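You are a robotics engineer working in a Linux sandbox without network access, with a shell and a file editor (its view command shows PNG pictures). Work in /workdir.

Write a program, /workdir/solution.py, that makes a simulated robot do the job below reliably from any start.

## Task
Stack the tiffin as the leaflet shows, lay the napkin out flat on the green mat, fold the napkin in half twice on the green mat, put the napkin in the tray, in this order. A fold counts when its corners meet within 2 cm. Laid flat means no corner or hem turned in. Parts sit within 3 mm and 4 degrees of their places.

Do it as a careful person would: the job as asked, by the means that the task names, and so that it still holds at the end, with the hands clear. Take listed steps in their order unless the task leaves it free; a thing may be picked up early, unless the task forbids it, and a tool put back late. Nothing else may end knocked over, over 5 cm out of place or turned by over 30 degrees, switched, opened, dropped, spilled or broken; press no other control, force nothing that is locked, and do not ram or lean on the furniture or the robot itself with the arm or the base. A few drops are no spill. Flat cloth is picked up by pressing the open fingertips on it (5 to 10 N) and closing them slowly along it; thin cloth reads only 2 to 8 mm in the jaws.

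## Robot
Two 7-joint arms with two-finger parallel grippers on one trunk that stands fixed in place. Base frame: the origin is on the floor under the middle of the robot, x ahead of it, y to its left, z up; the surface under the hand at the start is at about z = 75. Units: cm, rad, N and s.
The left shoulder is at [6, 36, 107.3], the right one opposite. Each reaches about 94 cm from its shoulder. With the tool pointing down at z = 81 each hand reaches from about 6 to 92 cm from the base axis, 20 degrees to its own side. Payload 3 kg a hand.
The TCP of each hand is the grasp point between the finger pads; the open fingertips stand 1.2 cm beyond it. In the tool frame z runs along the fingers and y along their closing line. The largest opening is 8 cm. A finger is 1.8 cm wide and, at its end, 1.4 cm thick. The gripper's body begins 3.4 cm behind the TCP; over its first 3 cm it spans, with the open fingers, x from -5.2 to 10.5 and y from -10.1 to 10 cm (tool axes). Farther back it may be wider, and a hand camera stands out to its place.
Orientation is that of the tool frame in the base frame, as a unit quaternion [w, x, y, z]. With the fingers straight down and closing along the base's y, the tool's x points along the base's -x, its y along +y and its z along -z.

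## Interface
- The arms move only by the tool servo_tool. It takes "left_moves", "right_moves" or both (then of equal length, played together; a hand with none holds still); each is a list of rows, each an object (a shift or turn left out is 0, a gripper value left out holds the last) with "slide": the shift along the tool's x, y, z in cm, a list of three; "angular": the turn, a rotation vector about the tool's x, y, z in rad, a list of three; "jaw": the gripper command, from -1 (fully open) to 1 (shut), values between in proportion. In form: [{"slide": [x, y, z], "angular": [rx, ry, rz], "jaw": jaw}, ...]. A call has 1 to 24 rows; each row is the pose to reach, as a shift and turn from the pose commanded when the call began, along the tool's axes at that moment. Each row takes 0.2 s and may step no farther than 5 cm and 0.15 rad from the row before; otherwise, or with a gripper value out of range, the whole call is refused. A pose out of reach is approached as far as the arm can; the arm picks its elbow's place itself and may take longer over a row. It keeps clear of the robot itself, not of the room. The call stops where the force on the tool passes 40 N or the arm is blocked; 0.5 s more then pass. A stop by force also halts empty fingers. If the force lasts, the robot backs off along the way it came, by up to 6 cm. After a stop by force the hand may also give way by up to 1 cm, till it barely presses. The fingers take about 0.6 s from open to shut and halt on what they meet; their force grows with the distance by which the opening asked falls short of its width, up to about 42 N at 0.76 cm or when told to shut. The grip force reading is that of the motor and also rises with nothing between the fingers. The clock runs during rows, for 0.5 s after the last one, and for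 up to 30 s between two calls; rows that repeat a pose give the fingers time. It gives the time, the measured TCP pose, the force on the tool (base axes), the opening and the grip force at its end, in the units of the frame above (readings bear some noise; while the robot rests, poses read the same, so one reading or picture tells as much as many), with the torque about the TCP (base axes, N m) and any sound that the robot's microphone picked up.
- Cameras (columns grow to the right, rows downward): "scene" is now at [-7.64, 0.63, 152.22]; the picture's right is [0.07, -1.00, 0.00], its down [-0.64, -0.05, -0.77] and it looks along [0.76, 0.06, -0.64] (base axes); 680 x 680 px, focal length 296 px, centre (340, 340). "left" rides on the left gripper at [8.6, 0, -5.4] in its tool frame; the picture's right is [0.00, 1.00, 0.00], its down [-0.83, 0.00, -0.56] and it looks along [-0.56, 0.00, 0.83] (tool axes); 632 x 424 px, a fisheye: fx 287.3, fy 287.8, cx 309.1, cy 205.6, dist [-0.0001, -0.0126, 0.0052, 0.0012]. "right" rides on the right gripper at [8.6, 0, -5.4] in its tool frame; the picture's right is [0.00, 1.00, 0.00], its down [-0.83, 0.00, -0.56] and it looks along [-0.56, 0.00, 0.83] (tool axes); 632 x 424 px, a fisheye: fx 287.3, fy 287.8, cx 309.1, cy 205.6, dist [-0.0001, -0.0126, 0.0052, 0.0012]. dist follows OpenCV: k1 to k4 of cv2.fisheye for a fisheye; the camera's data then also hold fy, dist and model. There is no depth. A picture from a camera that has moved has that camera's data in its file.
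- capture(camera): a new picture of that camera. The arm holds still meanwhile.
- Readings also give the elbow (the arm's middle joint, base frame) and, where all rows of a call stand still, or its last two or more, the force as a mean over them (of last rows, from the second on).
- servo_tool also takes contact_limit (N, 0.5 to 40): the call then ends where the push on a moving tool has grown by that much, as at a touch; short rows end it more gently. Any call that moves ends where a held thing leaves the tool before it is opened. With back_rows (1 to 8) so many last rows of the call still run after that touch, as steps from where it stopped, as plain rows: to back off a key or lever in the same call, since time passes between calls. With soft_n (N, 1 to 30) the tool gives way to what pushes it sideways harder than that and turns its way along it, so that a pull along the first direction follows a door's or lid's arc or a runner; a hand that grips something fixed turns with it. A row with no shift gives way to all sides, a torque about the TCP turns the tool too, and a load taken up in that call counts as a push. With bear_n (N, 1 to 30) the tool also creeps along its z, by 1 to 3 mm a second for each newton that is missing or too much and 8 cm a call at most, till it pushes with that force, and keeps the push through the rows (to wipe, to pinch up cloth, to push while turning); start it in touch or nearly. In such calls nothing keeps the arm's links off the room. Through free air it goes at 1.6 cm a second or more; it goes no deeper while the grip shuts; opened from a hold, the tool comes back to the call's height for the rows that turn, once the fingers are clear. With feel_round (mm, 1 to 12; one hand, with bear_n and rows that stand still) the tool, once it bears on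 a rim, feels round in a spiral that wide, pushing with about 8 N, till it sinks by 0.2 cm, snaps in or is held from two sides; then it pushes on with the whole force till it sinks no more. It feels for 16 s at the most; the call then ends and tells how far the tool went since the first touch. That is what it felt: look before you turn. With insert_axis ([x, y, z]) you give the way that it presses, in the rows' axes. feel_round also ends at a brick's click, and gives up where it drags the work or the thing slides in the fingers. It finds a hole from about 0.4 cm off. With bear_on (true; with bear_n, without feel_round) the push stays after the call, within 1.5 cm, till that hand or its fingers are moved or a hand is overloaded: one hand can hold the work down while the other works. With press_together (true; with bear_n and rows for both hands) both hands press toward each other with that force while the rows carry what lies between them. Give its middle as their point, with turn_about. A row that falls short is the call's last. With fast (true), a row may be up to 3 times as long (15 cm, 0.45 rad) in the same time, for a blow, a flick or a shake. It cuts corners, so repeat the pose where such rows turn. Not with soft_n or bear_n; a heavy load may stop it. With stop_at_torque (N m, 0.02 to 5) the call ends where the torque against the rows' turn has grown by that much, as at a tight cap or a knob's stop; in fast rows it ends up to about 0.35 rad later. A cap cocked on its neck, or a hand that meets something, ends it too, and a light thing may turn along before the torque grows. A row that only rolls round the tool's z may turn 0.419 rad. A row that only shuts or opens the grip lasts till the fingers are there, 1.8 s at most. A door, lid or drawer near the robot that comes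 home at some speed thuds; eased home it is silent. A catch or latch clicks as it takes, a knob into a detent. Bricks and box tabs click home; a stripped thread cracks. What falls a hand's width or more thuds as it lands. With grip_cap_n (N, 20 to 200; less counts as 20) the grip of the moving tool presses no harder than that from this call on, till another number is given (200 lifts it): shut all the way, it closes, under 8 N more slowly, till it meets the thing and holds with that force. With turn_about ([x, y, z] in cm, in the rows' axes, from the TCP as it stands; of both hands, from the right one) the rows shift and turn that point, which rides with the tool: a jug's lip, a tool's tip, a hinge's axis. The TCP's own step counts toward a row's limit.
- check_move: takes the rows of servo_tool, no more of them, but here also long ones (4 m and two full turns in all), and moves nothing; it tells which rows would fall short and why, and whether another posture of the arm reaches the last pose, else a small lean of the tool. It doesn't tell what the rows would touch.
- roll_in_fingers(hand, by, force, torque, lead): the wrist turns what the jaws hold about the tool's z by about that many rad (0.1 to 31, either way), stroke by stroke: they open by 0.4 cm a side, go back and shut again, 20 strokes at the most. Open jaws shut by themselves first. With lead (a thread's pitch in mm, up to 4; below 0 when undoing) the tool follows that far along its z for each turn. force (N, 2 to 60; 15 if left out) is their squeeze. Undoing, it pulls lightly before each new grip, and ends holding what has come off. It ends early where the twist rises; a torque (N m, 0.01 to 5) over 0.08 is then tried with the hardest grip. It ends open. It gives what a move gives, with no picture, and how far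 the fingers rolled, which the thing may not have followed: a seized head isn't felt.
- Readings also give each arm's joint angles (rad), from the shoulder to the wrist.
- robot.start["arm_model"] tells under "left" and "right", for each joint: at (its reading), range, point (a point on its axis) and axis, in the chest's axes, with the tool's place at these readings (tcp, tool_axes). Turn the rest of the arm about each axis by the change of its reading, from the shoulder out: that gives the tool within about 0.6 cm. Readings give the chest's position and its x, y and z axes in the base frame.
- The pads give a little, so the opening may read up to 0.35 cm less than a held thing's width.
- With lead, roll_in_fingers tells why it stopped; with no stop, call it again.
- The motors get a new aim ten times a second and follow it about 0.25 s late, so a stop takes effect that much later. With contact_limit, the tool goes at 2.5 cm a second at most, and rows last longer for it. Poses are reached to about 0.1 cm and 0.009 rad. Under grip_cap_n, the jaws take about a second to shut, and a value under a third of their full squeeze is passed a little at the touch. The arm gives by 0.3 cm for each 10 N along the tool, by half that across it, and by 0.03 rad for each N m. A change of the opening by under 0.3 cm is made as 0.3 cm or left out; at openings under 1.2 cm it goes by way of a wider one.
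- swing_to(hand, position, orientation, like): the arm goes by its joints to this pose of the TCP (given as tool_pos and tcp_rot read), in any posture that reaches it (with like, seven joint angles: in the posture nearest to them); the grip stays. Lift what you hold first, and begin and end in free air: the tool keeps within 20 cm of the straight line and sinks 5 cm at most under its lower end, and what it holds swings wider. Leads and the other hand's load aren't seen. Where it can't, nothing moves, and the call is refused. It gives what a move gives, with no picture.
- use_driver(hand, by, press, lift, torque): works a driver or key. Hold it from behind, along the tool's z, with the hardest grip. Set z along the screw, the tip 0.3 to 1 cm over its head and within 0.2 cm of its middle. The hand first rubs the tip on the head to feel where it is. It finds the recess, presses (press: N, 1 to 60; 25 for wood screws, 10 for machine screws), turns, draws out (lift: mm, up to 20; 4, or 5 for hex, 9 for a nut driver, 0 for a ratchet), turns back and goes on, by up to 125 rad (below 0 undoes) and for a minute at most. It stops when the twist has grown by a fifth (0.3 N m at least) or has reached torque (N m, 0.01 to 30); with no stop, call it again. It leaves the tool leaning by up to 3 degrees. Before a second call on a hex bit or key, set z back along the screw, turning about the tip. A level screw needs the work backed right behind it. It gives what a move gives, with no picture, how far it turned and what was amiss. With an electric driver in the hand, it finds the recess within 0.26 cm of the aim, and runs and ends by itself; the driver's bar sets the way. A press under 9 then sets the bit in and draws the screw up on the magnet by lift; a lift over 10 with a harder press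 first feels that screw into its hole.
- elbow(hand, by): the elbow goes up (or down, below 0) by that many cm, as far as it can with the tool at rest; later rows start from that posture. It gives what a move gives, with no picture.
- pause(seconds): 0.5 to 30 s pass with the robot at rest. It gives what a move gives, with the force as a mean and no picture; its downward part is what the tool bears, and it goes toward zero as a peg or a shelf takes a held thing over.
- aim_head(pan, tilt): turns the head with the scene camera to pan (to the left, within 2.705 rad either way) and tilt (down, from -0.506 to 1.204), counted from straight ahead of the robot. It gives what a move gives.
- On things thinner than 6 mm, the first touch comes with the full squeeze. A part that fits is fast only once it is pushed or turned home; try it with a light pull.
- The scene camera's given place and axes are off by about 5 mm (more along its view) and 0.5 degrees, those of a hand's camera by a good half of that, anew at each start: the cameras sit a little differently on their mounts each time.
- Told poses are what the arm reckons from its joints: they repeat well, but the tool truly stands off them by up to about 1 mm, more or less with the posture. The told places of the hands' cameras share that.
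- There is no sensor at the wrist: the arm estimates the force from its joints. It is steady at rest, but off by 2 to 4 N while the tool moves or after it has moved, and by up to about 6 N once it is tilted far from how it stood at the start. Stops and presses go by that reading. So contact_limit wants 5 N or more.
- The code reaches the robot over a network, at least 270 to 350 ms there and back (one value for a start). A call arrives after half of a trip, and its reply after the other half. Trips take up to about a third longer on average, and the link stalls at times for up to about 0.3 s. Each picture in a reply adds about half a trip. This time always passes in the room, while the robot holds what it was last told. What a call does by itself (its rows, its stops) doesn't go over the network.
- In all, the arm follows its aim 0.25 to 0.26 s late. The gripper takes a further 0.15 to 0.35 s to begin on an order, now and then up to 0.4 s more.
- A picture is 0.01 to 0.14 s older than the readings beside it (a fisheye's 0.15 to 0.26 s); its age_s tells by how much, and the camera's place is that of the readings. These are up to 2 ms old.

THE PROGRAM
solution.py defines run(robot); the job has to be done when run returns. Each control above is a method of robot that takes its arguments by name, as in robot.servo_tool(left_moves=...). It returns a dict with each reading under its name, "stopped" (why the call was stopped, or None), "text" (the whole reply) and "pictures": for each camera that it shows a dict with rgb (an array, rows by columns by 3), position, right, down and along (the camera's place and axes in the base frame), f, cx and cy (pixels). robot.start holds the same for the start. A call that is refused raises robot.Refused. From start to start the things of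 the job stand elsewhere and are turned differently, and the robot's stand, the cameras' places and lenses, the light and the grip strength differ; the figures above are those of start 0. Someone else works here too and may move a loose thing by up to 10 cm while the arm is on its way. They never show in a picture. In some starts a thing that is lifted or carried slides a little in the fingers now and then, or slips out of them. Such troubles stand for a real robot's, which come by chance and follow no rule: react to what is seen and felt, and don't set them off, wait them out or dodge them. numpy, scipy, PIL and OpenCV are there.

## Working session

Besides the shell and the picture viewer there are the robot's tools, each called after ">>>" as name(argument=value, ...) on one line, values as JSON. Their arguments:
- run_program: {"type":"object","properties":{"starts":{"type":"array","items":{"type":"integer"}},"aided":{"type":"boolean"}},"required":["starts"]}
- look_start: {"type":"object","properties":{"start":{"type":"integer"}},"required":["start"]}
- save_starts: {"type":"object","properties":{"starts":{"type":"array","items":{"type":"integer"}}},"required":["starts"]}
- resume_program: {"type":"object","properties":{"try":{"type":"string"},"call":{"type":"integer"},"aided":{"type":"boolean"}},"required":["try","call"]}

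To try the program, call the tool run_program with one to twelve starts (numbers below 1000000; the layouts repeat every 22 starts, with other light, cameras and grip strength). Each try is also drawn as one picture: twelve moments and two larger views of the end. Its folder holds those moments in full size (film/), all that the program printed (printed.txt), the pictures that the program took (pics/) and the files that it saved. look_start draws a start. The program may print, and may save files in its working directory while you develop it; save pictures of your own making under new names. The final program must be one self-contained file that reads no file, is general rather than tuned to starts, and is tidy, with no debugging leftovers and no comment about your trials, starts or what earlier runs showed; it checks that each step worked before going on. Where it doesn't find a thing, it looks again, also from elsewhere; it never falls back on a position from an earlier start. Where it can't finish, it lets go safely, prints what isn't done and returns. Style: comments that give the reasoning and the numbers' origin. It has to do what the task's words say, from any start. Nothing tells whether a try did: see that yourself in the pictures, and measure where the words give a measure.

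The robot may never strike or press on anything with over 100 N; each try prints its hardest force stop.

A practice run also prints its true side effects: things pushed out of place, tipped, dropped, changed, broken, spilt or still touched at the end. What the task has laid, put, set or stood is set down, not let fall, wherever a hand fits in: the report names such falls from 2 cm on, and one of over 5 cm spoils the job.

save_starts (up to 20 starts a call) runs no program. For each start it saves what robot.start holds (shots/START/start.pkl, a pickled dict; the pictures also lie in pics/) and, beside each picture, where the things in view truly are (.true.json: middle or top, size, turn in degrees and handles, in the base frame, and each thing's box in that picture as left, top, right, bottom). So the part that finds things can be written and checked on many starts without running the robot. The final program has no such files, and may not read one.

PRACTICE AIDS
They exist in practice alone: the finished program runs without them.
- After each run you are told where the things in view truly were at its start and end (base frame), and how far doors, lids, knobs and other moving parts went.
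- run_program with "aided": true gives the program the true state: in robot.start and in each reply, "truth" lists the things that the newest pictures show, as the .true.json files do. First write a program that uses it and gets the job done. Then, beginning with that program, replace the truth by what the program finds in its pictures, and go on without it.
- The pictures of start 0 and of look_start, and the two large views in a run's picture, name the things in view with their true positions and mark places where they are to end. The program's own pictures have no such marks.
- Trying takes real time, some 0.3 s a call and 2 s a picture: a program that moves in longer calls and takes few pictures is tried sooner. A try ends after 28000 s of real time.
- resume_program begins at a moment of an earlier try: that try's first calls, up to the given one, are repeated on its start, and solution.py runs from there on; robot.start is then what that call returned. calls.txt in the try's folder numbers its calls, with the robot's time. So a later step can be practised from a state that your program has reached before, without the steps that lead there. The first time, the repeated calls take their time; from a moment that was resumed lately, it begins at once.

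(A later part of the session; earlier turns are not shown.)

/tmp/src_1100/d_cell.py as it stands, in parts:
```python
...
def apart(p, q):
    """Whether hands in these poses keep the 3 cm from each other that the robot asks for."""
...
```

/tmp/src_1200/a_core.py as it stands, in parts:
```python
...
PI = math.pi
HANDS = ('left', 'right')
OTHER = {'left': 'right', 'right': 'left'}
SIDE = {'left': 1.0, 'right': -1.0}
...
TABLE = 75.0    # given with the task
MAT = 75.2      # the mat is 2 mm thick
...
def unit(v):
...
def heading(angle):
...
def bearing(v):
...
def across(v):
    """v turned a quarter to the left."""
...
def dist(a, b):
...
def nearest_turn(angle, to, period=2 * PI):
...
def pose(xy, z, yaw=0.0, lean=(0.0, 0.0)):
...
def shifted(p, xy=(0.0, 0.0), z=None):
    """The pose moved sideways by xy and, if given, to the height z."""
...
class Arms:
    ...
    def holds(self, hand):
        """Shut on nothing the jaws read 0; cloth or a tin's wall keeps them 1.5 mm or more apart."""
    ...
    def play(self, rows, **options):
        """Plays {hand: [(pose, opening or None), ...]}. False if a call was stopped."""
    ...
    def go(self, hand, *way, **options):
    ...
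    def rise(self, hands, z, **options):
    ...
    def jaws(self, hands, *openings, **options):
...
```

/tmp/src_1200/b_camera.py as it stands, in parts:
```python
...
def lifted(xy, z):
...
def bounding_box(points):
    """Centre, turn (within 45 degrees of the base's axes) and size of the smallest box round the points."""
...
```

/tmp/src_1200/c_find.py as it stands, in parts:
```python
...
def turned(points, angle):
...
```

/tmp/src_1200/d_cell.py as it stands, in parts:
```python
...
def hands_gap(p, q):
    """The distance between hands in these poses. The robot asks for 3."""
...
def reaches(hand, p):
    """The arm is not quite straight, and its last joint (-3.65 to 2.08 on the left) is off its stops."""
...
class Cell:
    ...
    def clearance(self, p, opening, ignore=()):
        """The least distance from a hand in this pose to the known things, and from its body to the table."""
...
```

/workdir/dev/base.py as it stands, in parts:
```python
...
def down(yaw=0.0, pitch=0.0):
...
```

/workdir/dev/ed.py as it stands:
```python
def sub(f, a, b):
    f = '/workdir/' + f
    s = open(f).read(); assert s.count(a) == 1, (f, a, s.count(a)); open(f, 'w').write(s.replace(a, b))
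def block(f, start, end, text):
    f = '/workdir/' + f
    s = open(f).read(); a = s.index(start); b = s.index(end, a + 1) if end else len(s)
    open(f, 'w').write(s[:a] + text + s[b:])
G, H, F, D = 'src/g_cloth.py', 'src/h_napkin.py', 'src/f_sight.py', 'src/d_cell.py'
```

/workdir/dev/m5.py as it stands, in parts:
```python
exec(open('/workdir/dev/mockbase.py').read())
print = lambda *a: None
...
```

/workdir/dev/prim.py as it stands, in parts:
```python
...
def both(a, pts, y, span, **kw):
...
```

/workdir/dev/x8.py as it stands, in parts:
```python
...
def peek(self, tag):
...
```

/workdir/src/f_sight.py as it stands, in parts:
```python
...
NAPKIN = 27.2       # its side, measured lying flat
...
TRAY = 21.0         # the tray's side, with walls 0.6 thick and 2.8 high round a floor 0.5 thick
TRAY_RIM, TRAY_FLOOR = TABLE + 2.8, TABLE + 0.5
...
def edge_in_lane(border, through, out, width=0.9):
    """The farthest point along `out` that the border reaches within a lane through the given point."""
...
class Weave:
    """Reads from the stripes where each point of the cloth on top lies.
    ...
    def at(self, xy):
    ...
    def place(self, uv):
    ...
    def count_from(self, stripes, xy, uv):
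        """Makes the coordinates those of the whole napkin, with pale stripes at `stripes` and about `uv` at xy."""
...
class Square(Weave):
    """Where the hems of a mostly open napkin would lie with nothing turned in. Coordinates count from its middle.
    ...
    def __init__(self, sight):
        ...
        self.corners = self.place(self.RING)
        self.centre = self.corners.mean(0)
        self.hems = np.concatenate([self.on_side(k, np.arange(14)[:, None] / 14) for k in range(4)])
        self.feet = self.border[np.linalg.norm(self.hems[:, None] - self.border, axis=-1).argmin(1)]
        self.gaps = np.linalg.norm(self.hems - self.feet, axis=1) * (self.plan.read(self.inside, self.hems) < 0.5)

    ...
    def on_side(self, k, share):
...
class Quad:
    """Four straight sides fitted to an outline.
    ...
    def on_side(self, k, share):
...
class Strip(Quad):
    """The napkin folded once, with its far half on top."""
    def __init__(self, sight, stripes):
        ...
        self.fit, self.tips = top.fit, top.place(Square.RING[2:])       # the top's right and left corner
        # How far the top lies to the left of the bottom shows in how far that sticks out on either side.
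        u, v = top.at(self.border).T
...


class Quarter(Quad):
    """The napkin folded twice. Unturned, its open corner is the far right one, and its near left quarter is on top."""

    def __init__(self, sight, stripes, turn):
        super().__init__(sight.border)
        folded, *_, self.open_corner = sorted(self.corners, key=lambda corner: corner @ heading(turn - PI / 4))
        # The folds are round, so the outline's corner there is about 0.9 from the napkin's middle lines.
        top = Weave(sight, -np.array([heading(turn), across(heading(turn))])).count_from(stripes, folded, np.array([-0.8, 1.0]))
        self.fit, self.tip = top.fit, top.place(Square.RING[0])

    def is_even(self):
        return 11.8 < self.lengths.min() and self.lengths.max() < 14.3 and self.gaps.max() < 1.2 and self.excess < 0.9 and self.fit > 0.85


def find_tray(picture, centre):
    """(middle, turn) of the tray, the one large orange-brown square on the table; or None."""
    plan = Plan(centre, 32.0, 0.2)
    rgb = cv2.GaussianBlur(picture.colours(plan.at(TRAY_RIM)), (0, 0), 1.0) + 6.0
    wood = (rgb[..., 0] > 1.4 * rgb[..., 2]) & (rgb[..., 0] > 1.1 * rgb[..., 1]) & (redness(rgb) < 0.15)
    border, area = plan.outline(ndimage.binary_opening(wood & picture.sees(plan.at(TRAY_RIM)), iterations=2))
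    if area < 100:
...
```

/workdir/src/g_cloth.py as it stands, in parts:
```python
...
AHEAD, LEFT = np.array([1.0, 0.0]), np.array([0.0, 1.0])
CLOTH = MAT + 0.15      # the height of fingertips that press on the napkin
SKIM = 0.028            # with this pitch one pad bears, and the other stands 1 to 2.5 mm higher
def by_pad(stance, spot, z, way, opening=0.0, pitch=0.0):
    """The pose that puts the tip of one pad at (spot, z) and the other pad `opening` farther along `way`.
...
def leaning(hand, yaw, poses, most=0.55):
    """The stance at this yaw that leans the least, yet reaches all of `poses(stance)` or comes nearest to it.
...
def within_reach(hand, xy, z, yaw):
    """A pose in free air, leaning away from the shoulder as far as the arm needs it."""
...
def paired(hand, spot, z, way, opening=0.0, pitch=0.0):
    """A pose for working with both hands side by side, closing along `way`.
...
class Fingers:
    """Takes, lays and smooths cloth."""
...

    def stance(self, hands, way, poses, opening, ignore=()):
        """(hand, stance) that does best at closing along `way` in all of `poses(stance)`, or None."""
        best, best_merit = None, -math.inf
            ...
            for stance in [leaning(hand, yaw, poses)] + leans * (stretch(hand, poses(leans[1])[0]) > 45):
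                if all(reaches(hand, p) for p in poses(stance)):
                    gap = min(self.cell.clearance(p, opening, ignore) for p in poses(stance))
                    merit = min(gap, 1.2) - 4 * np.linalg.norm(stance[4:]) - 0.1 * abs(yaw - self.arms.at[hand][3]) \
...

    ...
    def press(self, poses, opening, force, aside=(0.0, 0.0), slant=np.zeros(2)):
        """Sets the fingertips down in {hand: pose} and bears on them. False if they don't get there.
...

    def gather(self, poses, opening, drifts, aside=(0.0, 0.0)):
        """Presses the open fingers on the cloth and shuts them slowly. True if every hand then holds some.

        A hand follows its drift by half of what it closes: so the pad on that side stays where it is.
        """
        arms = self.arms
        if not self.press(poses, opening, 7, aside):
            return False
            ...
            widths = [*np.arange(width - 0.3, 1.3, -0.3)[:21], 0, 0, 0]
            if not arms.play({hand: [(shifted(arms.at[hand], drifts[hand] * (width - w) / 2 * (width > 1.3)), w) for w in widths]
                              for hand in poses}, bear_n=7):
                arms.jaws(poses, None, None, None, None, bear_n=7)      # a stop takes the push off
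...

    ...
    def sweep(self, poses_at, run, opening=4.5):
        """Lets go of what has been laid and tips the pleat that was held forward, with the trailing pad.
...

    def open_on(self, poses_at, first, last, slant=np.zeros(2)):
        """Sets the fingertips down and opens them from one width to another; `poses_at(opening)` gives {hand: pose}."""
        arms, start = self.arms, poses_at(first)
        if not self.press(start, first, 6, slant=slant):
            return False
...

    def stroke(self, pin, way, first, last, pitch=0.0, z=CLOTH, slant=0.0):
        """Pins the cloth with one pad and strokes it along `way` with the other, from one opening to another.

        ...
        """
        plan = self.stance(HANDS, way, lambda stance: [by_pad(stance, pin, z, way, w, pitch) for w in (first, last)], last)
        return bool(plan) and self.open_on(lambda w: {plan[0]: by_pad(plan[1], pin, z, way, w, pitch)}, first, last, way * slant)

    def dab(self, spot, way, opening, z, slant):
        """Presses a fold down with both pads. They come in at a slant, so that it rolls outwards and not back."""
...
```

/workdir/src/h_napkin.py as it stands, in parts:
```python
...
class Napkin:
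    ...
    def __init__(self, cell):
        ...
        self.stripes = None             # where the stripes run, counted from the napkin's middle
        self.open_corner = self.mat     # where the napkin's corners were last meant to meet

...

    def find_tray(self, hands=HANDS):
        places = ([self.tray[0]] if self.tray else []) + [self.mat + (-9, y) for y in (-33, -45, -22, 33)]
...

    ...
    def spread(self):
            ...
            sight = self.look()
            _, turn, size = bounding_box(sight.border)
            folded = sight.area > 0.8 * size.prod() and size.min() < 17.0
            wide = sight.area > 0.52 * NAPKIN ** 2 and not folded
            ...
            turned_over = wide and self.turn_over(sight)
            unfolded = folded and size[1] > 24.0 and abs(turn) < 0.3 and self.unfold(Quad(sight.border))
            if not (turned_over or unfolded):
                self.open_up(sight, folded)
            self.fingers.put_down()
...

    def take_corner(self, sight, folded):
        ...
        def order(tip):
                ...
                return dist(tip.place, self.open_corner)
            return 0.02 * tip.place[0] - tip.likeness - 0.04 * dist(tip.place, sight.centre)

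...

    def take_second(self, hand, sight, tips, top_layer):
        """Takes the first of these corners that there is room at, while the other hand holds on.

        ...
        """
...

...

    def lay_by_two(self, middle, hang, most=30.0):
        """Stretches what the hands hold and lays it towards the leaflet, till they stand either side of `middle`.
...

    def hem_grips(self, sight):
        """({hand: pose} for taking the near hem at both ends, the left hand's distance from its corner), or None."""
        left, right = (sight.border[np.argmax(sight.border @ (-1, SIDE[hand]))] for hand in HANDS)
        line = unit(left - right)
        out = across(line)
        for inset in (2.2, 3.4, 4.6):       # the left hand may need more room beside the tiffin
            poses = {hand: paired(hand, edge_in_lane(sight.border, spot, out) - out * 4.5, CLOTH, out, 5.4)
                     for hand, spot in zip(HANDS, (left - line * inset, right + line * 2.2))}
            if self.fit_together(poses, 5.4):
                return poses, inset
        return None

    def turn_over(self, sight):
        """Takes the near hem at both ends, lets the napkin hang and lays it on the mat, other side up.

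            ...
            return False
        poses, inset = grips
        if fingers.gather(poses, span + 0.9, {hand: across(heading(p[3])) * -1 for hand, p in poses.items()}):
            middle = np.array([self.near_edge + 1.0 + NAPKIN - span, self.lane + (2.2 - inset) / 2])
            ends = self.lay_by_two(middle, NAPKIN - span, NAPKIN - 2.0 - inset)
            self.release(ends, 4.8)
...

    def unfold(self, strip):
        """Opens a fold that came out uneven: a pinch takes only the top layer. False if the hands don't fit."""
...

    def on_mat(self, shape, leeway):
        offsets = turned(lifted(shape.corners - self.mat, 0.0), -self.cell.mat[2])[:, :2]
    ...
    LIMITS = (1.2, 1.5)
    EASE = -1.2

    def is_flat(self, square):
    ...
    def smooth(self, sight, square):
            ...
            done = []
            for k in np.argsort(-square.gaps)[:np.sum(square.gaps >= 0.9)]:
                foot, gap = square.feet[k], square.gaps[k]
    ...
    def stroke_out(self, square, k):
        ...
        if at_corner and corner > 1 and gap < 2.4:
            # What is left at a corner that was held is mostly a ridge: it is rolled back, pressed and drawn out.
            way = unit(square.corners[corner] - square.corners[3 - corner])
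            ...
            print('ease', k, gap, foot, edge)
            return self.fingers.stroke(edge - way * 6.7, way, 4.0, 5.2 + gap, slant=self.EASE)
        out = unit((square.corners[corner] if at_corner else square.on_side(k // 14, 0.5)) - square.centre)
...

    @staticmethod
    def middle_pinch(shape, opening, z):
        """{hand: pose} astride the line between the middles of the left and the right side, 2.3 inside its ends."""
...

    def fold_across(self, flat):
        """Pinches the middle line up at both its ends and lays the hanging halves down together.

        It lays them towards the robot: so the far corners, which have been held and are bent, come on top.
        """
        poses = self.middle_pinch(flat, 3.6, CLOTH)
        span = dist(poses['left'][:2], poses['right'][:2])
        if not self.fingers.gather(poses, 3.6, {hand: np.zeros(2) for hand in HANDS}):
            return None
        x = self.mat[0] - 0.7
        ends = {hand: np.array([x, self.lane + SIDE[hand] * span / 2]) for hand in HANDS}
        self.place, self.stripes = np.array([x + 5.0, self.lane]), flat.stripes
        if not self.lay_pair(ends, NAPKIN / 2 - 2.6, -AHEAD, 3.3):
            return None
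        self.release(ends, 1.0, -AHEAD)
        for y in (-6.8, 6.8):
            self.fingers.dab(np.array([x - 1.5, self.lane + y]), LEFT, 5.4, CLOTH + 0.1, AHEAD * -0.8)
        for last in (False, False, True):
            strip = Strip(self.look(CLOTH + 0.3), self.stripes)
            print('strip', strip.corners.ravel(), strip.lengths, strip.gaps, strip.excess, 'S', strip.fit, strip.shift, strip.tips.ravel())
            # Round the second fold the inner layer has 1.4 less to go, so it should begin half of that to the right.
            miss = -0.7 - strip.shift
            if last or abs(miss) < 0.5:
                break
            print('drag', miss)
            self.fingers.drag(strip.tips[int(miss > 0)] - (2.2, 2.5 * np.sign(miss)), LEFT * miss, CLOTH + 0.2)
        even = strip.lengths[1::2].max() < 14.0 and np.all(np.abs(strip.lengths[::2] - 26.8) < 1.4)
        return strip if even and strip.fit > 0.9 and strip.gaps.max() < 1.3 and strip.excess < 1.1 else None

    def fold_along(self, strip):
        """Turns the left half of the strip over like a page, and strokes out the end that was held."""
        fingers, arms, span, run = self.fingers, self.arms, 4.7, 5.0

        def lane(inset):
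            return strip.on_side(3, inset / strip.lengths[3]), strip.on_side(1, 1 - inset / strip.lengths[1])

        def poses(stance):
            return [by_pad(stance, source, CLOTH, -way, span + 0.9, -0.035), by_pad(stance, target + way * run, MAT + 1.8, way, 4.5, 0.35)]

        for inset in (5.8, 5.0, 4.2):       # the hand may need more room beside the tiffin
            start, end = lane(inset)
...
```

View /workdir/v/a.png

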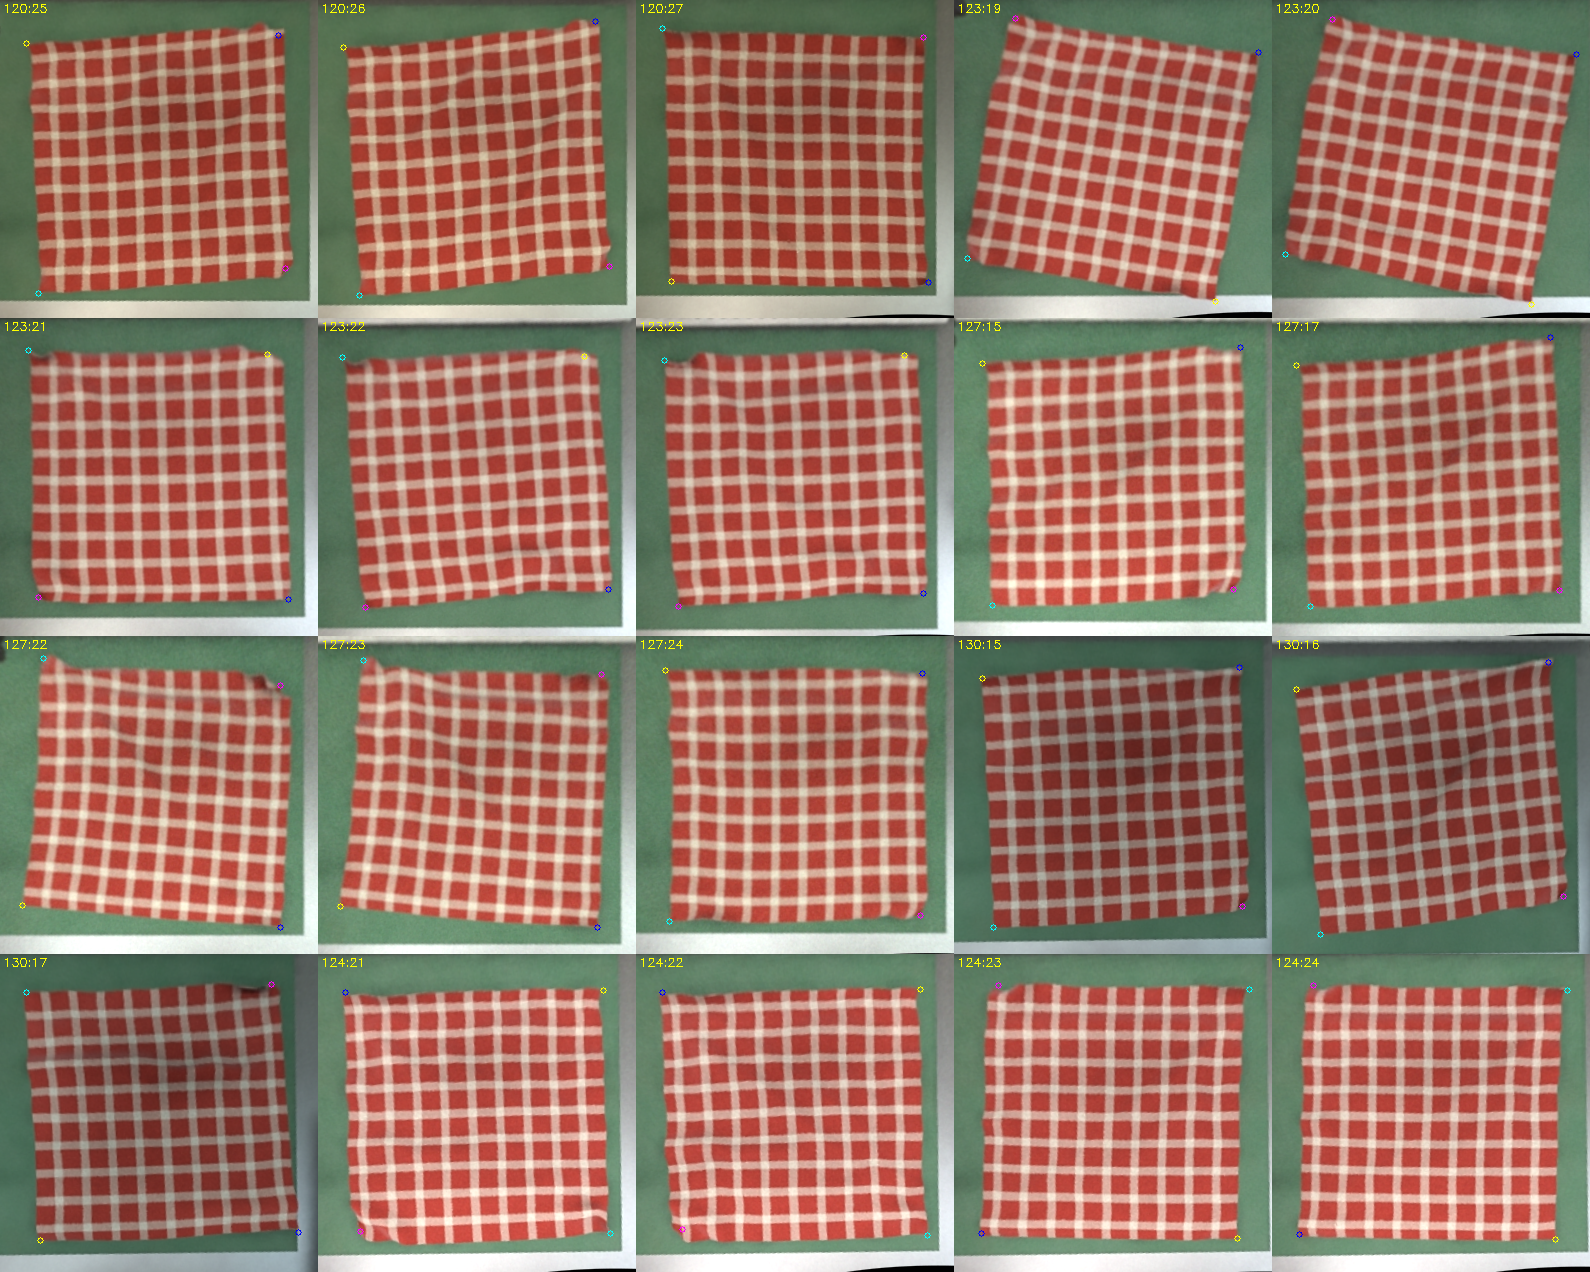

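```bash
cd /workdir; cp -r src /tmp/src_1300; cat > /tmp/e.py <<'E'
import sys; sys.path.insert(0,'/workdir/dev')
from ed import *
# ---- fingers
sub(G, '''    def gather(self, poses, opening, drifts, aside=(0.0, 0.0)):
        """Presses the open fingers on the cloth and shuts them slowly. True if every hand then holds some.

        A hand follows its drift by half of what it closes: so the pad on that side stays where it is.
        """
        arms = self.arms
''', '''    def gather(self, poses, opening, drifts, aside=(0.0, 0.0), tilt=lambda width: 0.0):
        """Presses the open fingers on the cloth and shuts them slowly. True if every hand then holds some.

        A hand follows its drift by half of what it closes: so the pad on that side stays where it is.
        It also leans that way by `tilt(width)`, which keeps the other pad down.
        """
        arms = self.arms

        def closed(hand, start, width):
            return arms.at[hand] + pose(drifts[hand] * (start - width) / 2 * (start > 1.3), 0.0, 0.0,
                                        drifts[hand] * (tilt(width) - tilt(start)))

''')
sub(G, '''            if not arms.play({hand: [(shifted(arms.at[hand], drifts[hand] * (width - w) / 2 * (width > 1.3)), w) for w in widths]
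                              for hand in poses}, bear_n=7):''', '''            if not arms.play({hand: [(closed(hand, width, w), w) for w in widths] for hand in poses}, bear_n=7):''')
sub(G, "def open_on(self, poses_at, first, last, slant=np.zeros(2)):", "def open_on(self, poses_at, first, last):")
sub(G, "self.press(start, first, 6, slant=slant)", "self.press(start, first, 6)")
sub(G, "pitch=0.0, z=CLOTH, slant=0.0):", "pitch=0.0, z=CLOTH):")
sub(G, "first, last, way * slant)", "first, last)")
# ---- sight
sub(F, '''        self.centre = self.corners.mean(0)
        self.hems =''', '''        self.centre = self.corners.mean(0)
        # How far the far hem lies to the left of the near one.
        self.shear = (0.5 * np.array([-1, -1, 1, 1]) @ self.corners) @ unit(np.array([1, -1, -1, 1]) @ self.corners)
        self.hems =''')
block(F, "        # How far the top lies to the left of the bottom shows", "def find_tray", '''

class Quarter(Quad):
    """The napkin folded twice, by its left (side 1) or its right half (side -1), and then turned by `turn`.

    Its top layer is a quarter that lay near the robot, upside down; its corners meet at the far edge.
    """

    def __init__(self, sight, stripes, side, turn=0.0):
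        super().__init__(sight.border)
        folded, *_, self.open_corner = sorted(self.corners, key=lambda corner: corner @ heading(turn - side * PI / 4))
        # The folds are round, so the outline's corner there is about 0.9 from the napkin's middle lines.
        top = Weave(sight, -np.array([heading(turn), across(heading(turn))])).count_from(stripes, folded, np.array([-0.8, side]))
        self.fit, self.tip = top.fit, top.place(Square.RING[int(side < 0)])

    def is_even(self):
        return 11.8 < self.lengths.min() and self.lengths.max() < 14.3 and self.gaps.max() < 1.2 and self.excess < 0.9 and self.fit > 0.85


''')
# ---- napkin
sub(H, '''        self.open_corner = self.mat     # where''', '''        self.shift = 0.0                # how far to the left the first fold lays the upper half on the lower
        self.side = 1.0                 # the half that the second fold turns over: 1 is the left, -1 the right
        self.open_corner = self.mat     # where''')
sub(H, "            _, turn, size = bounding_box(sight.border)\n", "            size = bounding_box(sight.border)[2]\n")
sub(H, '''            unfolded = folded and size[1] > 24.0 and abs(turn) < 0.3 and self.unfold(Quad(sight.border))
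            if not (turned_over or unfolded):
''', '''            if not turned_over:
''')
sub(H, '''            return 0.02 * tip.place[0]''', '''            if sight.area > 0.3 * NAPKIN ** 2:      # half open, it is mostly a triangle, whose square corner is double
                return -dist(tip.place, sight.centre)
            return 0.02 * tip.place[0]''')
block(H, "    def take_second(", "    def lay_by_two(", '''    def take_second(self, hand, choose, top_layer):
        """Takes the first of the corners `choose(sight)` that there is room at, while the other hand holds on.

        A pad that sweeps in from outside takes all the layers, one that starts on the cloth only the top one.
        """
        for _ in range(2):
            sight = self.look_past(hand)
            grips = (self.second_grip(hand, sight, tip, top_layer) for tip in choose(sight))
            grip = next(filter(None, grips), None)
            if grip is None or not self.arms.holds(OTHER[hand]):
                return False
            if self.fingers.gather(*grip):
                return True
        return False

    def second_grip(self, hand, sight, tip, top_layer):
        """What Fingers.gather needs for taking this corner across the line from the other hand, or None."""
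        holder = self.arms.at[OTHER[hand]]
        line = unit(tip.place - holder[:2])
        if dist(tip.place, holder[:2]) < 18.5 or not 0.2 < bearing(line * SIDE[hand]) < 2.0:
            return None
        out = across(line) * np.sign(across(line) @ (tip.place - sight.centre))
        edge, back = (edge_in_lane(sight.border, tip.place - line * 2.4, way, 0.5) for way in (out, -out))
        span = np.clip(dist(edge, back) - 1.2, 3.0, 5.4 if top_layer else 4.5)
        opening = span + (-0.4 if top_layer else 0.9)
        upright = paired(hand, edge - out * span, CLOTH, out, opening)
        away = by_pad(pose((0, 0), 0, upright[3], line * -0.25), edge - out * span, CLOTH, out, opening)
        for p, room in ((upright, 4.5), (away, 3.0)):
            if hands_gap(p, holder) > room and reaches(hand, p) and self.cell.clearance(p, opening) > 0.3:
                print('second', tip, p, span)
                # Straight from above, the right hand would meet the left forearm.
                return {hand: p}, opening, {hand: out if top_layer else -out}, line * 7.0 * (hand == 'right')
        return None

    def open_up(self, sight, folded):
        """Opens a crumpled napkin.

        Trailed by one corner it shows a second, mostly the opposite one. Stretched between these it
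        lies down as a triangle, whose apex is a neighbour of both.
        """
        arms = self.arms

        def tails(sight):
            # The next corner along a hem is about 24 from the fingers.
            return sorted(sight.tips(), key=lambda tip: 0.05 * abs(dist(tip.place, arms.at['right'][:2]) - 24.0) - tip.likeness)

        def apexes(sight):
            # Of two the left one is the better: no layer lies across its hem, to hang over it afterwards.
            tips = [tip for tip in sight.tips() if tip.out[0] < -0.6 and dist(tip.place, arms.at['left'][:2]) < 27.5]
            return sorted(tips, key=lambda tip: -tip.place @ heading(2.6)) if sight.area < 0.57 * NAPKIN ** 2 else []

        ends = self.take_corner(sight, folded) == 'right' and self.trail() and self.take_second('left', tails, False) \\
            and self.lay_by_two(self.mat + (5.5, -3.5), NAPKIN - 4.5)
        if not ends:
            return
        self.release({'right': ends['right']}, 3.0)
        # The left hand holds on, turned and leaning so as to leave room at the apex.
        arms.go('left', shifted(arms.at['left'], AHEAD * 3.0, MAT + 3.0),
                pose(ends['left'] + AHEAD * 3.5, MAT + 3.0, 1.1, heading(1.1) * -0.12), step=1.5)
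        if self.take_second('right', apexes, True):
            self.release(self.lay_by_two(self.mat + (7.0, -3.5), NAPKIN - 4.5), 4.3)

''')
block(H, "    def hem_grips(", "    def turn_over(", '''    def hem_grips(self, sight):
        """({hand: pose} for taking the near hem at both ends, the hands' distances from its corners), or None."""
        left, right = (sight.border[np.argmax(sight.border @ (-1, SIDE[hand]))] for hand in HANDS)
        line = unit(left - right)
        out = across(line)
        # The left hand may need more room beside the tiffin, and on a short hem both need more between them.
        for insets in ((2.2, 2.2), (3.4, 2.2), (2.2, 1.2), (1.2, 1.2), (4.6, 2.2), (3.4, 1.2), (5.4, 1.2)):
            poses = {hand: paired(hand, edge_in_lane(sight.border, spot, out) - out * 4.5, CLOTH, out, 5.4)
                     for hand, spot in zip(HANDS, (left - line * insets[0], right + line * insets[1]))}
            if self.fit_together(poses, 5.4):
                return poses, insets
        return None

''')
sub(H, "        poses, inset = grips\n", "        poses, insets = grips\n")
sub(H, "self.near_edge + 1.0 + NAPKIN - span, self.lane + (2.2 - inset) / 2])", "self.near_edge + 0.3 + NAPKIN - span, self.lane + (insets[1] - insets[0]) / 2])")
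sub(H, "NAPKIN - span, NAPKIN - 2.0 - inset)", "NAPKIN - span, NAPKIN + 0.2 - sum(insets))")
block(H, "    def unfold(", "    def on_mat(", "")
sub(H, "    EASE = -1.2\n", "")
sub(H, "            for k in np.argsort(-square.gaps)[:np.sum(square.gaps >= 0.9)]:", "            for k in np.argsort(-square.gaps)[:np.sum(square.gaps >= 1.0)]:")
sub(H, "is mostly a ridge: it is rolled back, pressed and drawn out.", "is mostly a ridge, which is pressed and drawn out along the hem.")
sub(H, ", 4.0, 5.2 + gap, slant=self.EASE)", ", 4.0, 5.2 + gap)")
block(H, "    @staticmethod\n    def middle_pinch", None, '''    def fold_across(self, flat):
        """Pinches the middle line up at both its ends, 2.3 inside the hems, and lays the hanging halves down together.

        It lays them towards the robot: so the far corners, which have been held and are bent, come on top.
        """
        opening, spots = 3.6, {'left': flat.on_side(3, 0.5), 'right': flat.on_side(1, 0.5)}
        line = unit(spots['left'] - spots['right'])
        poses = {hand: paired(hand, spot - line * SIDE[hand] * 2.3 + across(line) * opening / 2, CLOTH, -across(line), opening)
                 for hand, spot in spots.items()}
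        span = dist(poses['left'][:2], poses['right'][:2])
        if not self.fingers.gather(poses, opening, {hand: np.zeros(2) for hand in HANDS}):
            return None
        x = self.mat[0] - 0.7
        ends = {hand: np.array([x, self.lane + SIDE[hand] * span / 2]) for hand in HANDS}
        # Hanging, the cloth keeps about 0.7 of its shear.
        self.place, self.stripes, self.shift = np.array([x + 5.0, self.lane]), flat.stripes, 0.7 * flat.shear + 0.2
        if not self.lay_pair(ends, NAPKIN / 2 - 2.6, -AHEAD, 3.3):
            return None
        self.release(ends, 1.0, -AHEAD)
        for y in (-6.8, 6.8):
            self.fingers.dab(np.array([x - 1.5, self.lane + y]), LEFT, 5.4, CLOTH + 0.1, AHEAD * -0.8)
        strip = Strip(self.look(CLOTH + 0.3), self.stripes)
        print('strip', strip.corners.ravel(), strip.lengths, strip.gaps, strip.excess, 'S', strip.fit, flat.shear, strip.tips.ravel())
        even = strip.lengths[1::2].max() < 14.3 and np.all(np.abs(strip.lengths[::2] - 26.8) < 1.5)
        return strip if even and strip.fit > 0.9 and strip.gaps.max() < 1.5 and strip.excess < 1.1 else None

    def fold_along(self, strip):
        """Turns half of the strip over like a page, and strokes out the end that was held.

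        Round this fold the inner layer has about 1.4 less to go, so it turns the end where that layer lies back.
        """
        fingers, arms, span, run = self.fingers, self.arms, 4.7, 5.0
        self.side = side = -1.0 if self.shift > 0 else 1.0

        def lane(inset):
            return (strip.on_side(3, inset / strip.lengths[3]), strip.on_side(1, 1 - inset / strip.lengths[1]))[::int(side)]

        def poses(stance):
            return [by_pad(stance, source, CLOTH, -way, span + 0.9, -0.035), by_pad(stance, target + way * run, MAT + 1.8, way, 4.5, 0.35)]

        for inset in (5.8, 5.0, 4.2):       # the hand may need more room beside the tiffin or the tray
            start, end = lane(inset)
            way = unit(end - start)
            source, target = start + way * span, end - way * (span + 0.9)
            hand, stance = fingers.stance(HANDS, way, poses, span + 0.9) or (None, None)
            if hand:
                break
        print('fold_along', hand, stance, inset, side)
        if hand is None or not fingers.gather({hand: poses(stance)[0]}, span + 0.9, {hand: way}):
            return None
        path = [by_pad(stance, source + (target - source) * share, MAT + height, way, 0.0, 0.33 * pitch)
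                for share, height, pitch in ((0.03, 2, 0), (0.25, 7, 0.2), (0.65, 7, 0.8), (0.92, 3.5, 1), (1, 2, 1))]
        if not (arms.go(hand, *path, step=1.5) and arms.holds(hand)):
            return None
        fingers.sweep(lambda ahead, height, opening: {
            hand: by_pad(stance, target + way * ahead, MAT + 0.4 + height, way, opening, 0.35)}, run)
        self.place, self.open_corner = end - way * 7.0, strip.tips[int(side < 0)]
        for inset in (2.3, 10.0):
            fingers.stroke(lane(inset)[1] - way * 8.3, way, 0.0, 8.0, SKIM, CLOTH + 0.4)
        fingers.dab(end - way * 11.7, across(way), 7.0, CLOTH + 0.4, way * 0.3)
        quarter, spread = self.true_up([self.open_corner, self.open_corner - (0.3, self.shift)], CLOTH)
        return quarter if quarter.is_even() and spread < 1.8 else None

    def true_up(self, hidden, floor, turn=0.0):
        """Looks at the folded napkin, and slides its top layer if that is a little off.

        `hidden` are the places of corners that lie underneath. Gives the quarter and how far its corners are apart.
        """
        for last in (False, True):
            quarter = Quarter(self.look(floor + 0.7), self.stripes, self.side, turn)
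            spread = spatial.distance.pdist([*hidden, quarter.tip, quarter.open_corner]).max()
            print('quarter', quarter.corners.ravel(), quarter.lengths, quarter.gaps, quarter.excess, 'S', quarter.fit, spread,
                  (np.array([*hidden, quarter.tip]) - quarter.open_corner).ravel())
            miss = np.mean([*hidden, quarter.open_corner], 0) - quarter.tip
            if last or spread < 1.1 or not 0.6 < np.linalg.norm(miss) < 3.0:
                return quarter, spread
            print('drag', miss)
            # A longer slide would take the inner layers along.
            self.fingers.drag(quarter.tip + unit(quarter.centre - quarter.tip) * 3.3, unit(miss) * min(np.linalg.norm(miss), 1.5), floor + 0.5)

    # ------------------------------------------------------------ into the tray

    def carry(self, quarter, middle, turn, floor, k=0):
        """Scoops the folded napkin up by the side with its first fold, and lays it down round `middle`, turned by `turn`."""
        fingers, arms, span, out = self.fingers, self.arms, 4.5, quarter.out[k]
        share = 0.5 if k == 0 else 0.65 if k == 1 or k == 2 and self.side < 0 else 0.35
        pin, way = quarter.on_side(k, share) - out * span, heading(bearing(out) + turn)
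        hang = ((pin - quarter.border) @ out).max()
        end = middle + way * ((pin - quarter.centre) @ out + 1.2 * (k == 0)) + across(way) * ((pin - quarter.centre) @ across(out))

        def tilt(width):
            # One pad stands on four layers, 0.42 thick, and the heel of the other, 1.4 farther out, on the mat.
            return max(0.42 / (max(width, 1.3) + 1.4), 0.07)

        def path(stance):
            return [by_pad(stance, end - way * back, floor + 0.4 + height, way, 0.0, 0.25 * pitch) for back, height, pitch in (
                (hang + run_up, hang + 5.0, 0.0), (hang + run_up, hang + 1.0, 0.0), (0.5 * hang + 1.5, 0.75 * hang, 0.4),
                (0.15 * hang + 1.0, 0.45 * hang, 0.8), (0.0, 1.3, 1.0))]

        def poses(stance):
            return [by_pad(stance, pin, CLOTH + 0.3, out, span + 0.9, -tilt(span + 0.9))]

        def carries(hand, stance):
            return all(reaches(hand, p) for p in path(leaning(hand, stance[3] + turn, path)))

        run_up = 2.4 if k == 0 else 1.2
        hand, stance = fingers.stance(HANDS, out, poses, span + 0.9, carries) or (None, None)
        print('carry', k, hand, stance)
        if hand is None or not fingers.gather({hand: poses(stance)[0]}, span + 0.9, {hand: -out}, tilt=tilt):
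            return False
        here, (first, *laying) = arms.at[hand], path(leaning(hand, stance[3] + turn, path))
        if not (arms.go(hand, within_reach(hand, here[:2] - out * 2.0, here[2] + 6.0, here[3]),
                        within_reach(hand, here[:2] - out * 6.0, first[2], here[3]), step=1.5)
                and arms.go(hand, first, first, first, step=2.5) and arms.holds(hand)):
            return False
        self.place, self.open_corner = middle, middle + heading(turn - self.side * PI / 4) * 9.0
        self.peek('hanging')
        if not (arms.go(hand, *laying, step=1.2) and arms.holds(hand)):
            return False
        arms.jaws([hand], 1.5, 3.0, 3.0, 3.0)
        arms.rise([hand], TABLE + 8, step=1.5)
        self.peek('released')
        fingers.dab(end + way * 1.0, across(way), 5.0, floor + 0.6, np.zeros(2))
        return True

    def put_in_tray(self, quarter, k=0):
        self.find_tray()
        turn = nearest_turn(self.tray[1] - bearing(quarter.out[0]), 0.0, PI / 2)
        if not self.carry(quarter, self.tray[0], turn, TRAY_FLOOR, k):
            return False
        self.find_tray()
        laid, spread = self.true_up([], TRAY_FLOOR + 0.15, turn)
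        inside = turned(lifted(laid.border - self.tray[0], 0.0), -self.tray[1])[:, :2]
        print('laid', np.abs(inside).max(), self.tray)
        return laid.is_even() and spread < 1.8 and np.abs(inside).max() < TRAY / 2 - 0.6
''')
sub(G, '''    def stance(self, hands, way, poses, opening, ignore=()):
        """(hand, stance) that does best at closing along `way` in all of `poses(stance)`, or None."""''', '''    def stance(self, hands, way, poses, opening, suits=lambda hand, stance: True):
        """(hand, stance) that does best at closing along `way` in all of `poses(stance)`, or None."""''')
sub(G, "                if all(reaches(hand, p) for p in poses(stance)):\n                    gap = min(self.cell.clearance(p, opening, ignore)", "                if all(reaches(hand, p) for p in poses(stance)) and suits(hand, stance):\n                    gap = min(self.cell.clearance(p, opening)")
E
python3 /tmp/e.py; grep -n "stance(" src/*.py | grep -v "def \|poses(stance)\|path(stance)" | head; grep -n "ignore" src/*.py; cat dev/m5.py; cat dev/mockbase.py | head -70; sed -n 1,30p dev/far.py
```

```text
src/g_cloth.py:217:        plan = self.stance(HANDS, way, lambda stance: [by_pad(stance, pin, z, way, w, pitch) for w in (first, last)], last)
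src/g_cloth.py:225:        plan = self.stance(HANDS, way, poses, opening)
src/g_cloth.py:236:            plan = self.stance(HANDS, way, poses, 0.0)
src/h_napkin.py:101:            plan = self.fingers.stance([hand], tip.out, lambda stance: [by_pad(stance, pin, z, tip.out, w) for w in (5.4, 0.0)], 5.4)
src/h_napkin.py:342:            hand, stance = fingers.stance(HANDS, way, poses, span + 0.9) or (None, None)
src/h_napkin.py:404:        hand, stance = fingers.stance(HANDS, out, poses, span + 0.9, carries) or (None, None)
src/d_cell.py:50:    def clearance(self, p, opening, ignore=()):
src/d_cell.py:52:        points = np.concatenate([points for name, points in self.obstacles.items() if name not in ignore])
src/e_tiffin.py:130:            gap = self.cell.clearance(take, kind.opening, ignore=(name,))
exec(open('/workdir/dev/mockbase.py').read())
print = lambda *a: None
for y0 in (2.5, -7.5, 12.5, 22.5):
    m, cell, n = setup(y0)
    m.poly, m.square = sq(51.2, y0 - 15.1, 0, 25.8)
    n.find_tray()
    s = n.look(); Q = Square(s)
    m.stage = 'ease'; t = m.t; _print('ease', Q.gaps[::14].round(1), n.stroke_out(Q, 28), n.stroke_out(Q, 42), round(m.t - t))
    m.stage = 'across'; t = m.t; m.poly = rect(63.2, 76.5, n.lane - 13.6, n.lane + 13.6); m.square = (np.array([49.4, y0 - 15.1]), 0); st = n.fold_across(Q); _print('across', st and (st.shift, st.tips.round(1).ravel()), round(m.t - t))
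    m.stage = 'along'; t = m.t; m.poly = rect(63.2, 76.5, n.lane - 13.6, n.lane - 0.5); q = n.fold_along(st); _print('along', q, round(m.t - t))
    q = Quarter(n.look(), n.stripes, 0.0)
    m.stage = 'tray'; t = m.t; _print(n.carrying_grip(q, 4.5), n.put_in_tray(q), round(m.t - t))
    for k, v in m.worst.items(): _print('   ', k, v)
"""dry run of the napkin code: ideal arms, painted pictures"""
exec(open('/workdir/dev/off.py').read())
SHAKE = True; START = 0
class Mock:
    def __init__(s, y0):
        s.y0 = y0; s.P = {h: np.array([58., 30 * SIDE[h], 105]) for h in HANDS}; s.R = {h: np.diag([-1., 1, -1]) for h in HANDS}; s.w = {h: 8. for h in HANDS}
        s.t = 0; s.start = s.reply(); s.poly = np.array([(83,-24),(87.7,-24),(89,-30),(91.6,-40.3),(82,-44.5),(75,-34),(83,-29)]) + (0, y0 - 2.5); s.cell = None; s.square = (np.zeros(2), 0.3); s.worst = {}
    def reply(s, stopped=None):
        r = {'stopped': stopped, 'text': '', 'time_s': s.t}
        for h in HANDS:
            q = Rotation.from_matrix(s.R[h]).as_quat(); r[h + '_tool_pos'] = s.P[h].copy(); r[h + '_tcp_rot'] = [q[3], *q[:3]]; r[h + '_gripper_width'] = s.w[h]; r[h + '_wrist_force'] = 0; r[h + '_joint angles'] = [0, 0, 0, 2, 0, 1, 0]
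        return r
    def servo_tool(s, contact_limit=None, bear_n=None, fast=False, **m):
        stop = None; paths = {}
        for h in HANDS:
            rows = m.get(h + '_moves')
            if not rows: continue
            assert 1 <= len(rows) <= 24
            P0, R0 = s.P[h], s.R[h]; s.t += 0.2 * len(rows) / len(m) + 0.8 / len(m)
            for r in rows:
                P = P0 + R0 @ r['slide']; R = R0 @ Rotation.from_rotvec(r['angular']).as_matrix()
                assert dist(P, s.P[h]) <= (15 if fast else 5) and np.linalg.norm(Rotation.from_matrix(s.R[h].T @ R).as_rotvec()) <= 0.15, (h, P, s.P[h])
                s.P[h], s.R[h] = P, R
                if 'jaw' in r: s.w[h] = max(4 * (1 - r['jaw']), 0.2)
                q = Rotation.from_matrix(R).as_quat(); p = pose_from(P, [q[3], *q[:3]], s.cell.arms.at[h][3])
                if s.cell.obstacles:
                    for k, v, bad in (('stretch', stretch(h, p), lambda v: v > 71), ('clear', -s.cell.clearance(p, s.w[h]), lambda v: v > -0.3), ('wrist', SIDE[h] * (p[3] - azimuth(h, p)), lambda v: v > 2.1)):
                        key = (s.stage, h, k)
                        if bad(v) and v > s.worst.get(key, (-99,))[0]: s.worst[key] = (round(v, 2), p.round(2))
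                if contact_limit and P[2] < 76.5: stop = 'touch'; break
                if contact_limit and P[2] > 90 and dist(s.P['left'], s.P['right']) > 23: stop = 'touch'; break
                paths.setdefault(h, []).append((p, s.w[h]))
        n = max([len(v) for v in paths.values()] + [0])
        for i in range(n):
            pp = {h: paths[h][min(i, len(paths[h]) - 1)] if h in paths else (pose_from(s.P[h], s.reply()[h + '_tcp_rot'], 0), 0) for h in HANDS}
            if dist(pp['left'][0][:3], pp['right'][0][:3]) < 40:
                mi, ha = hand_boxes(pp['left'][1]); pts = np.concatenate([a + b * box_points(*[(-1, 1)] * 3, (5, 5, 5)) for a, b in zip(mi, ha)]); pts = pp['left'][0][:3] + pts @ tool_axes(pp['left'][0]).T
                mi, ha = hand_boxes(pp['right'][1]); g = np.linalg.norm(np.maximum(np.abs(((pts - pp['right'][0][:3]) @ tool_axes(pp['right'][0]))[:, None] - mi) - ha, 0), axis=-1).min()
                key = (s.stage, 'hands')
                if g < 3.5 and -g > s.worst.get(key, (-99,))[0]: s.worst[key] = (round(-g, 2), pp['left'][0].round(2), pp['right'][0].round(2))
        return s.reply(stop)
    def capture(s, camera):
        c, n = math.cos(CAMERA_TILT), math.sin(CAMERA_TILT); C = s.R[camera] @ np.array([[0, 1, 0], [-c, 0, -n], [-n, 0, c]]).T
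        d = dict(position=s.P[camera] + s.R[camera] @ CAMERA, right=C[:, 0], down=C[:, 1], along=C[:, 2], f=287.3, fy=287.8, cx=309.1, cy=205.6, dist=np.zeros(4), rgb=np.full((424, 632, 3), 150, np.uint8))
        p = Picture(d, s.cell.arms.at[camera], 8, np.zeros(6))
        def paint(poly, z, col):
            pts = np.concatenate([np.linspace(a, b, 30) for a, b in zip(poly, np.roll(poly, -1, 0))]); cv2.fillPoly(d['rgb'], [(p.project(lifted(pts, z)) * 16).astype(np.int32)], col, shift=4)
        paint(turned(lifted(rect(-10.5, 10.5, -10.5, 10.5), 0), -0.3)[:, :2] + (57, s.y0 - 33), TRAY_RIM, (160, 120, 80)); keep = d['rgb'].copy(); paint(s.poly, 75.4, (170, 60, 55)); mask = (d['rgb'] != keep).any(-1)
        o, a = s.square
        for k in range(-3, 13):
            for r in (rect(1 + 2.92 * k, 1.9 + 2.92 * k, -9, 36), rect(-9, 36, 1 + 2.92 * k, 1.9 + 2.92 * k)): paint(turned(lifted(r, 0), a)[:, :2] + o, 75.4, (190, 150, 140))
        d['rgb'][~mask] = keep[~mask]
        return {'pictures': {camera: d}}
rect = lambda a, b, c, d: np.array([(a, c), (b, c), (b, d), (a, d)], float)

import builtins; _print = builtins.print
def sq(x, y, a, far=27.2, near=0): return turned(lifted(rect(near, far, 0, 27.2), 0), a)[:, :2] + (x, y), (np.array([x, y]), a)
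def setup(y0):
    m = Mock(y0); cell = m.cell = Cell(m); cell.mat = np.array([66.55, y0, 0, 32.4, 34.8]); m.stage = 'start'
    leaflet = box_points((0, 0), (-23, 23), (0, 27), count=(1, 24, 14)); leaflet[:, 0] = 16.6 + 0.6 * leaflet[:, 2]; cell.obstacles['leaflet'] = leaflet + (66.55, y0, 75)
    t = Tiffin(cell); t.axis = cell.mat[:2] + (-8.5, 24.5); t.bail = 0.0; t.count = 4; t.note_obstacles()
    n = Napkin(cell); n.place = cell.mat[:2].copy()
    return m, cell, n
import sys; sys.path.insert(0,'/workdir/dev')
from off import *
ims=[]
for d in sorted(sum((glob.glob(f'/workdir/runs/{r}_start*') for r in sys.argv[1:]),[])):
    run=d.split('/')[-1]; on=False; T=None
    for l in open(d+'/log.txt'):
        if l.startswith('> '): on=l.startswith('> turn_over'); T=None
        if on and l.startswith('tight'): T=float(l.split()[2])
        m=re.match(r'\s*pic(\d+) (\w) t(\d+).*open ([\d.]+)',l)
        if m and on and T and float(m[4])>0.8:
            P,C=shot(run,int(m[1])); S=Sight(P,C[:,:2].mean(0))
            if not S.found or not S.whole: continue
            on=False
            Q=Square(S); k=[np.argmin(np.linalg.norm(C[:,:2]-c,axis=1)) for c in Q.corners]; c=C[k]
            u=(Q.corners[2]+Q.corners[3]-Q.corners[0]-Q.corners[1])/2; v=(Q.corners[0]+Q.corners[3]-Q.corners[1]-Q.corners[2])/2
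            off=c[:,:2]-Q.corners
            print(run,m[1],'T%.1f'%T,'shear %.1f'%(u@unit(v)),'y0 %.0f'%Q.centre[1],'gaps',Q.gaps[::14].round(1),'FR',off[2].round(1),c[2,2],'FL',off[3].round(1),c[3,2],'NL',off[0].round(1),'NR',off[1].round(1))
            ims+=[zoom(P,C,Q.corners[3]+(-2,-2),4.5,16,run[2:3]+':'+run[9:]+':'+m[1]+' %.1f'%(u@unit(v))),zoom(P,C,Q.corners[2]+(-2,2),4.5,16,'')]
sheet('/workdir/v/a.png',ims,10)
```

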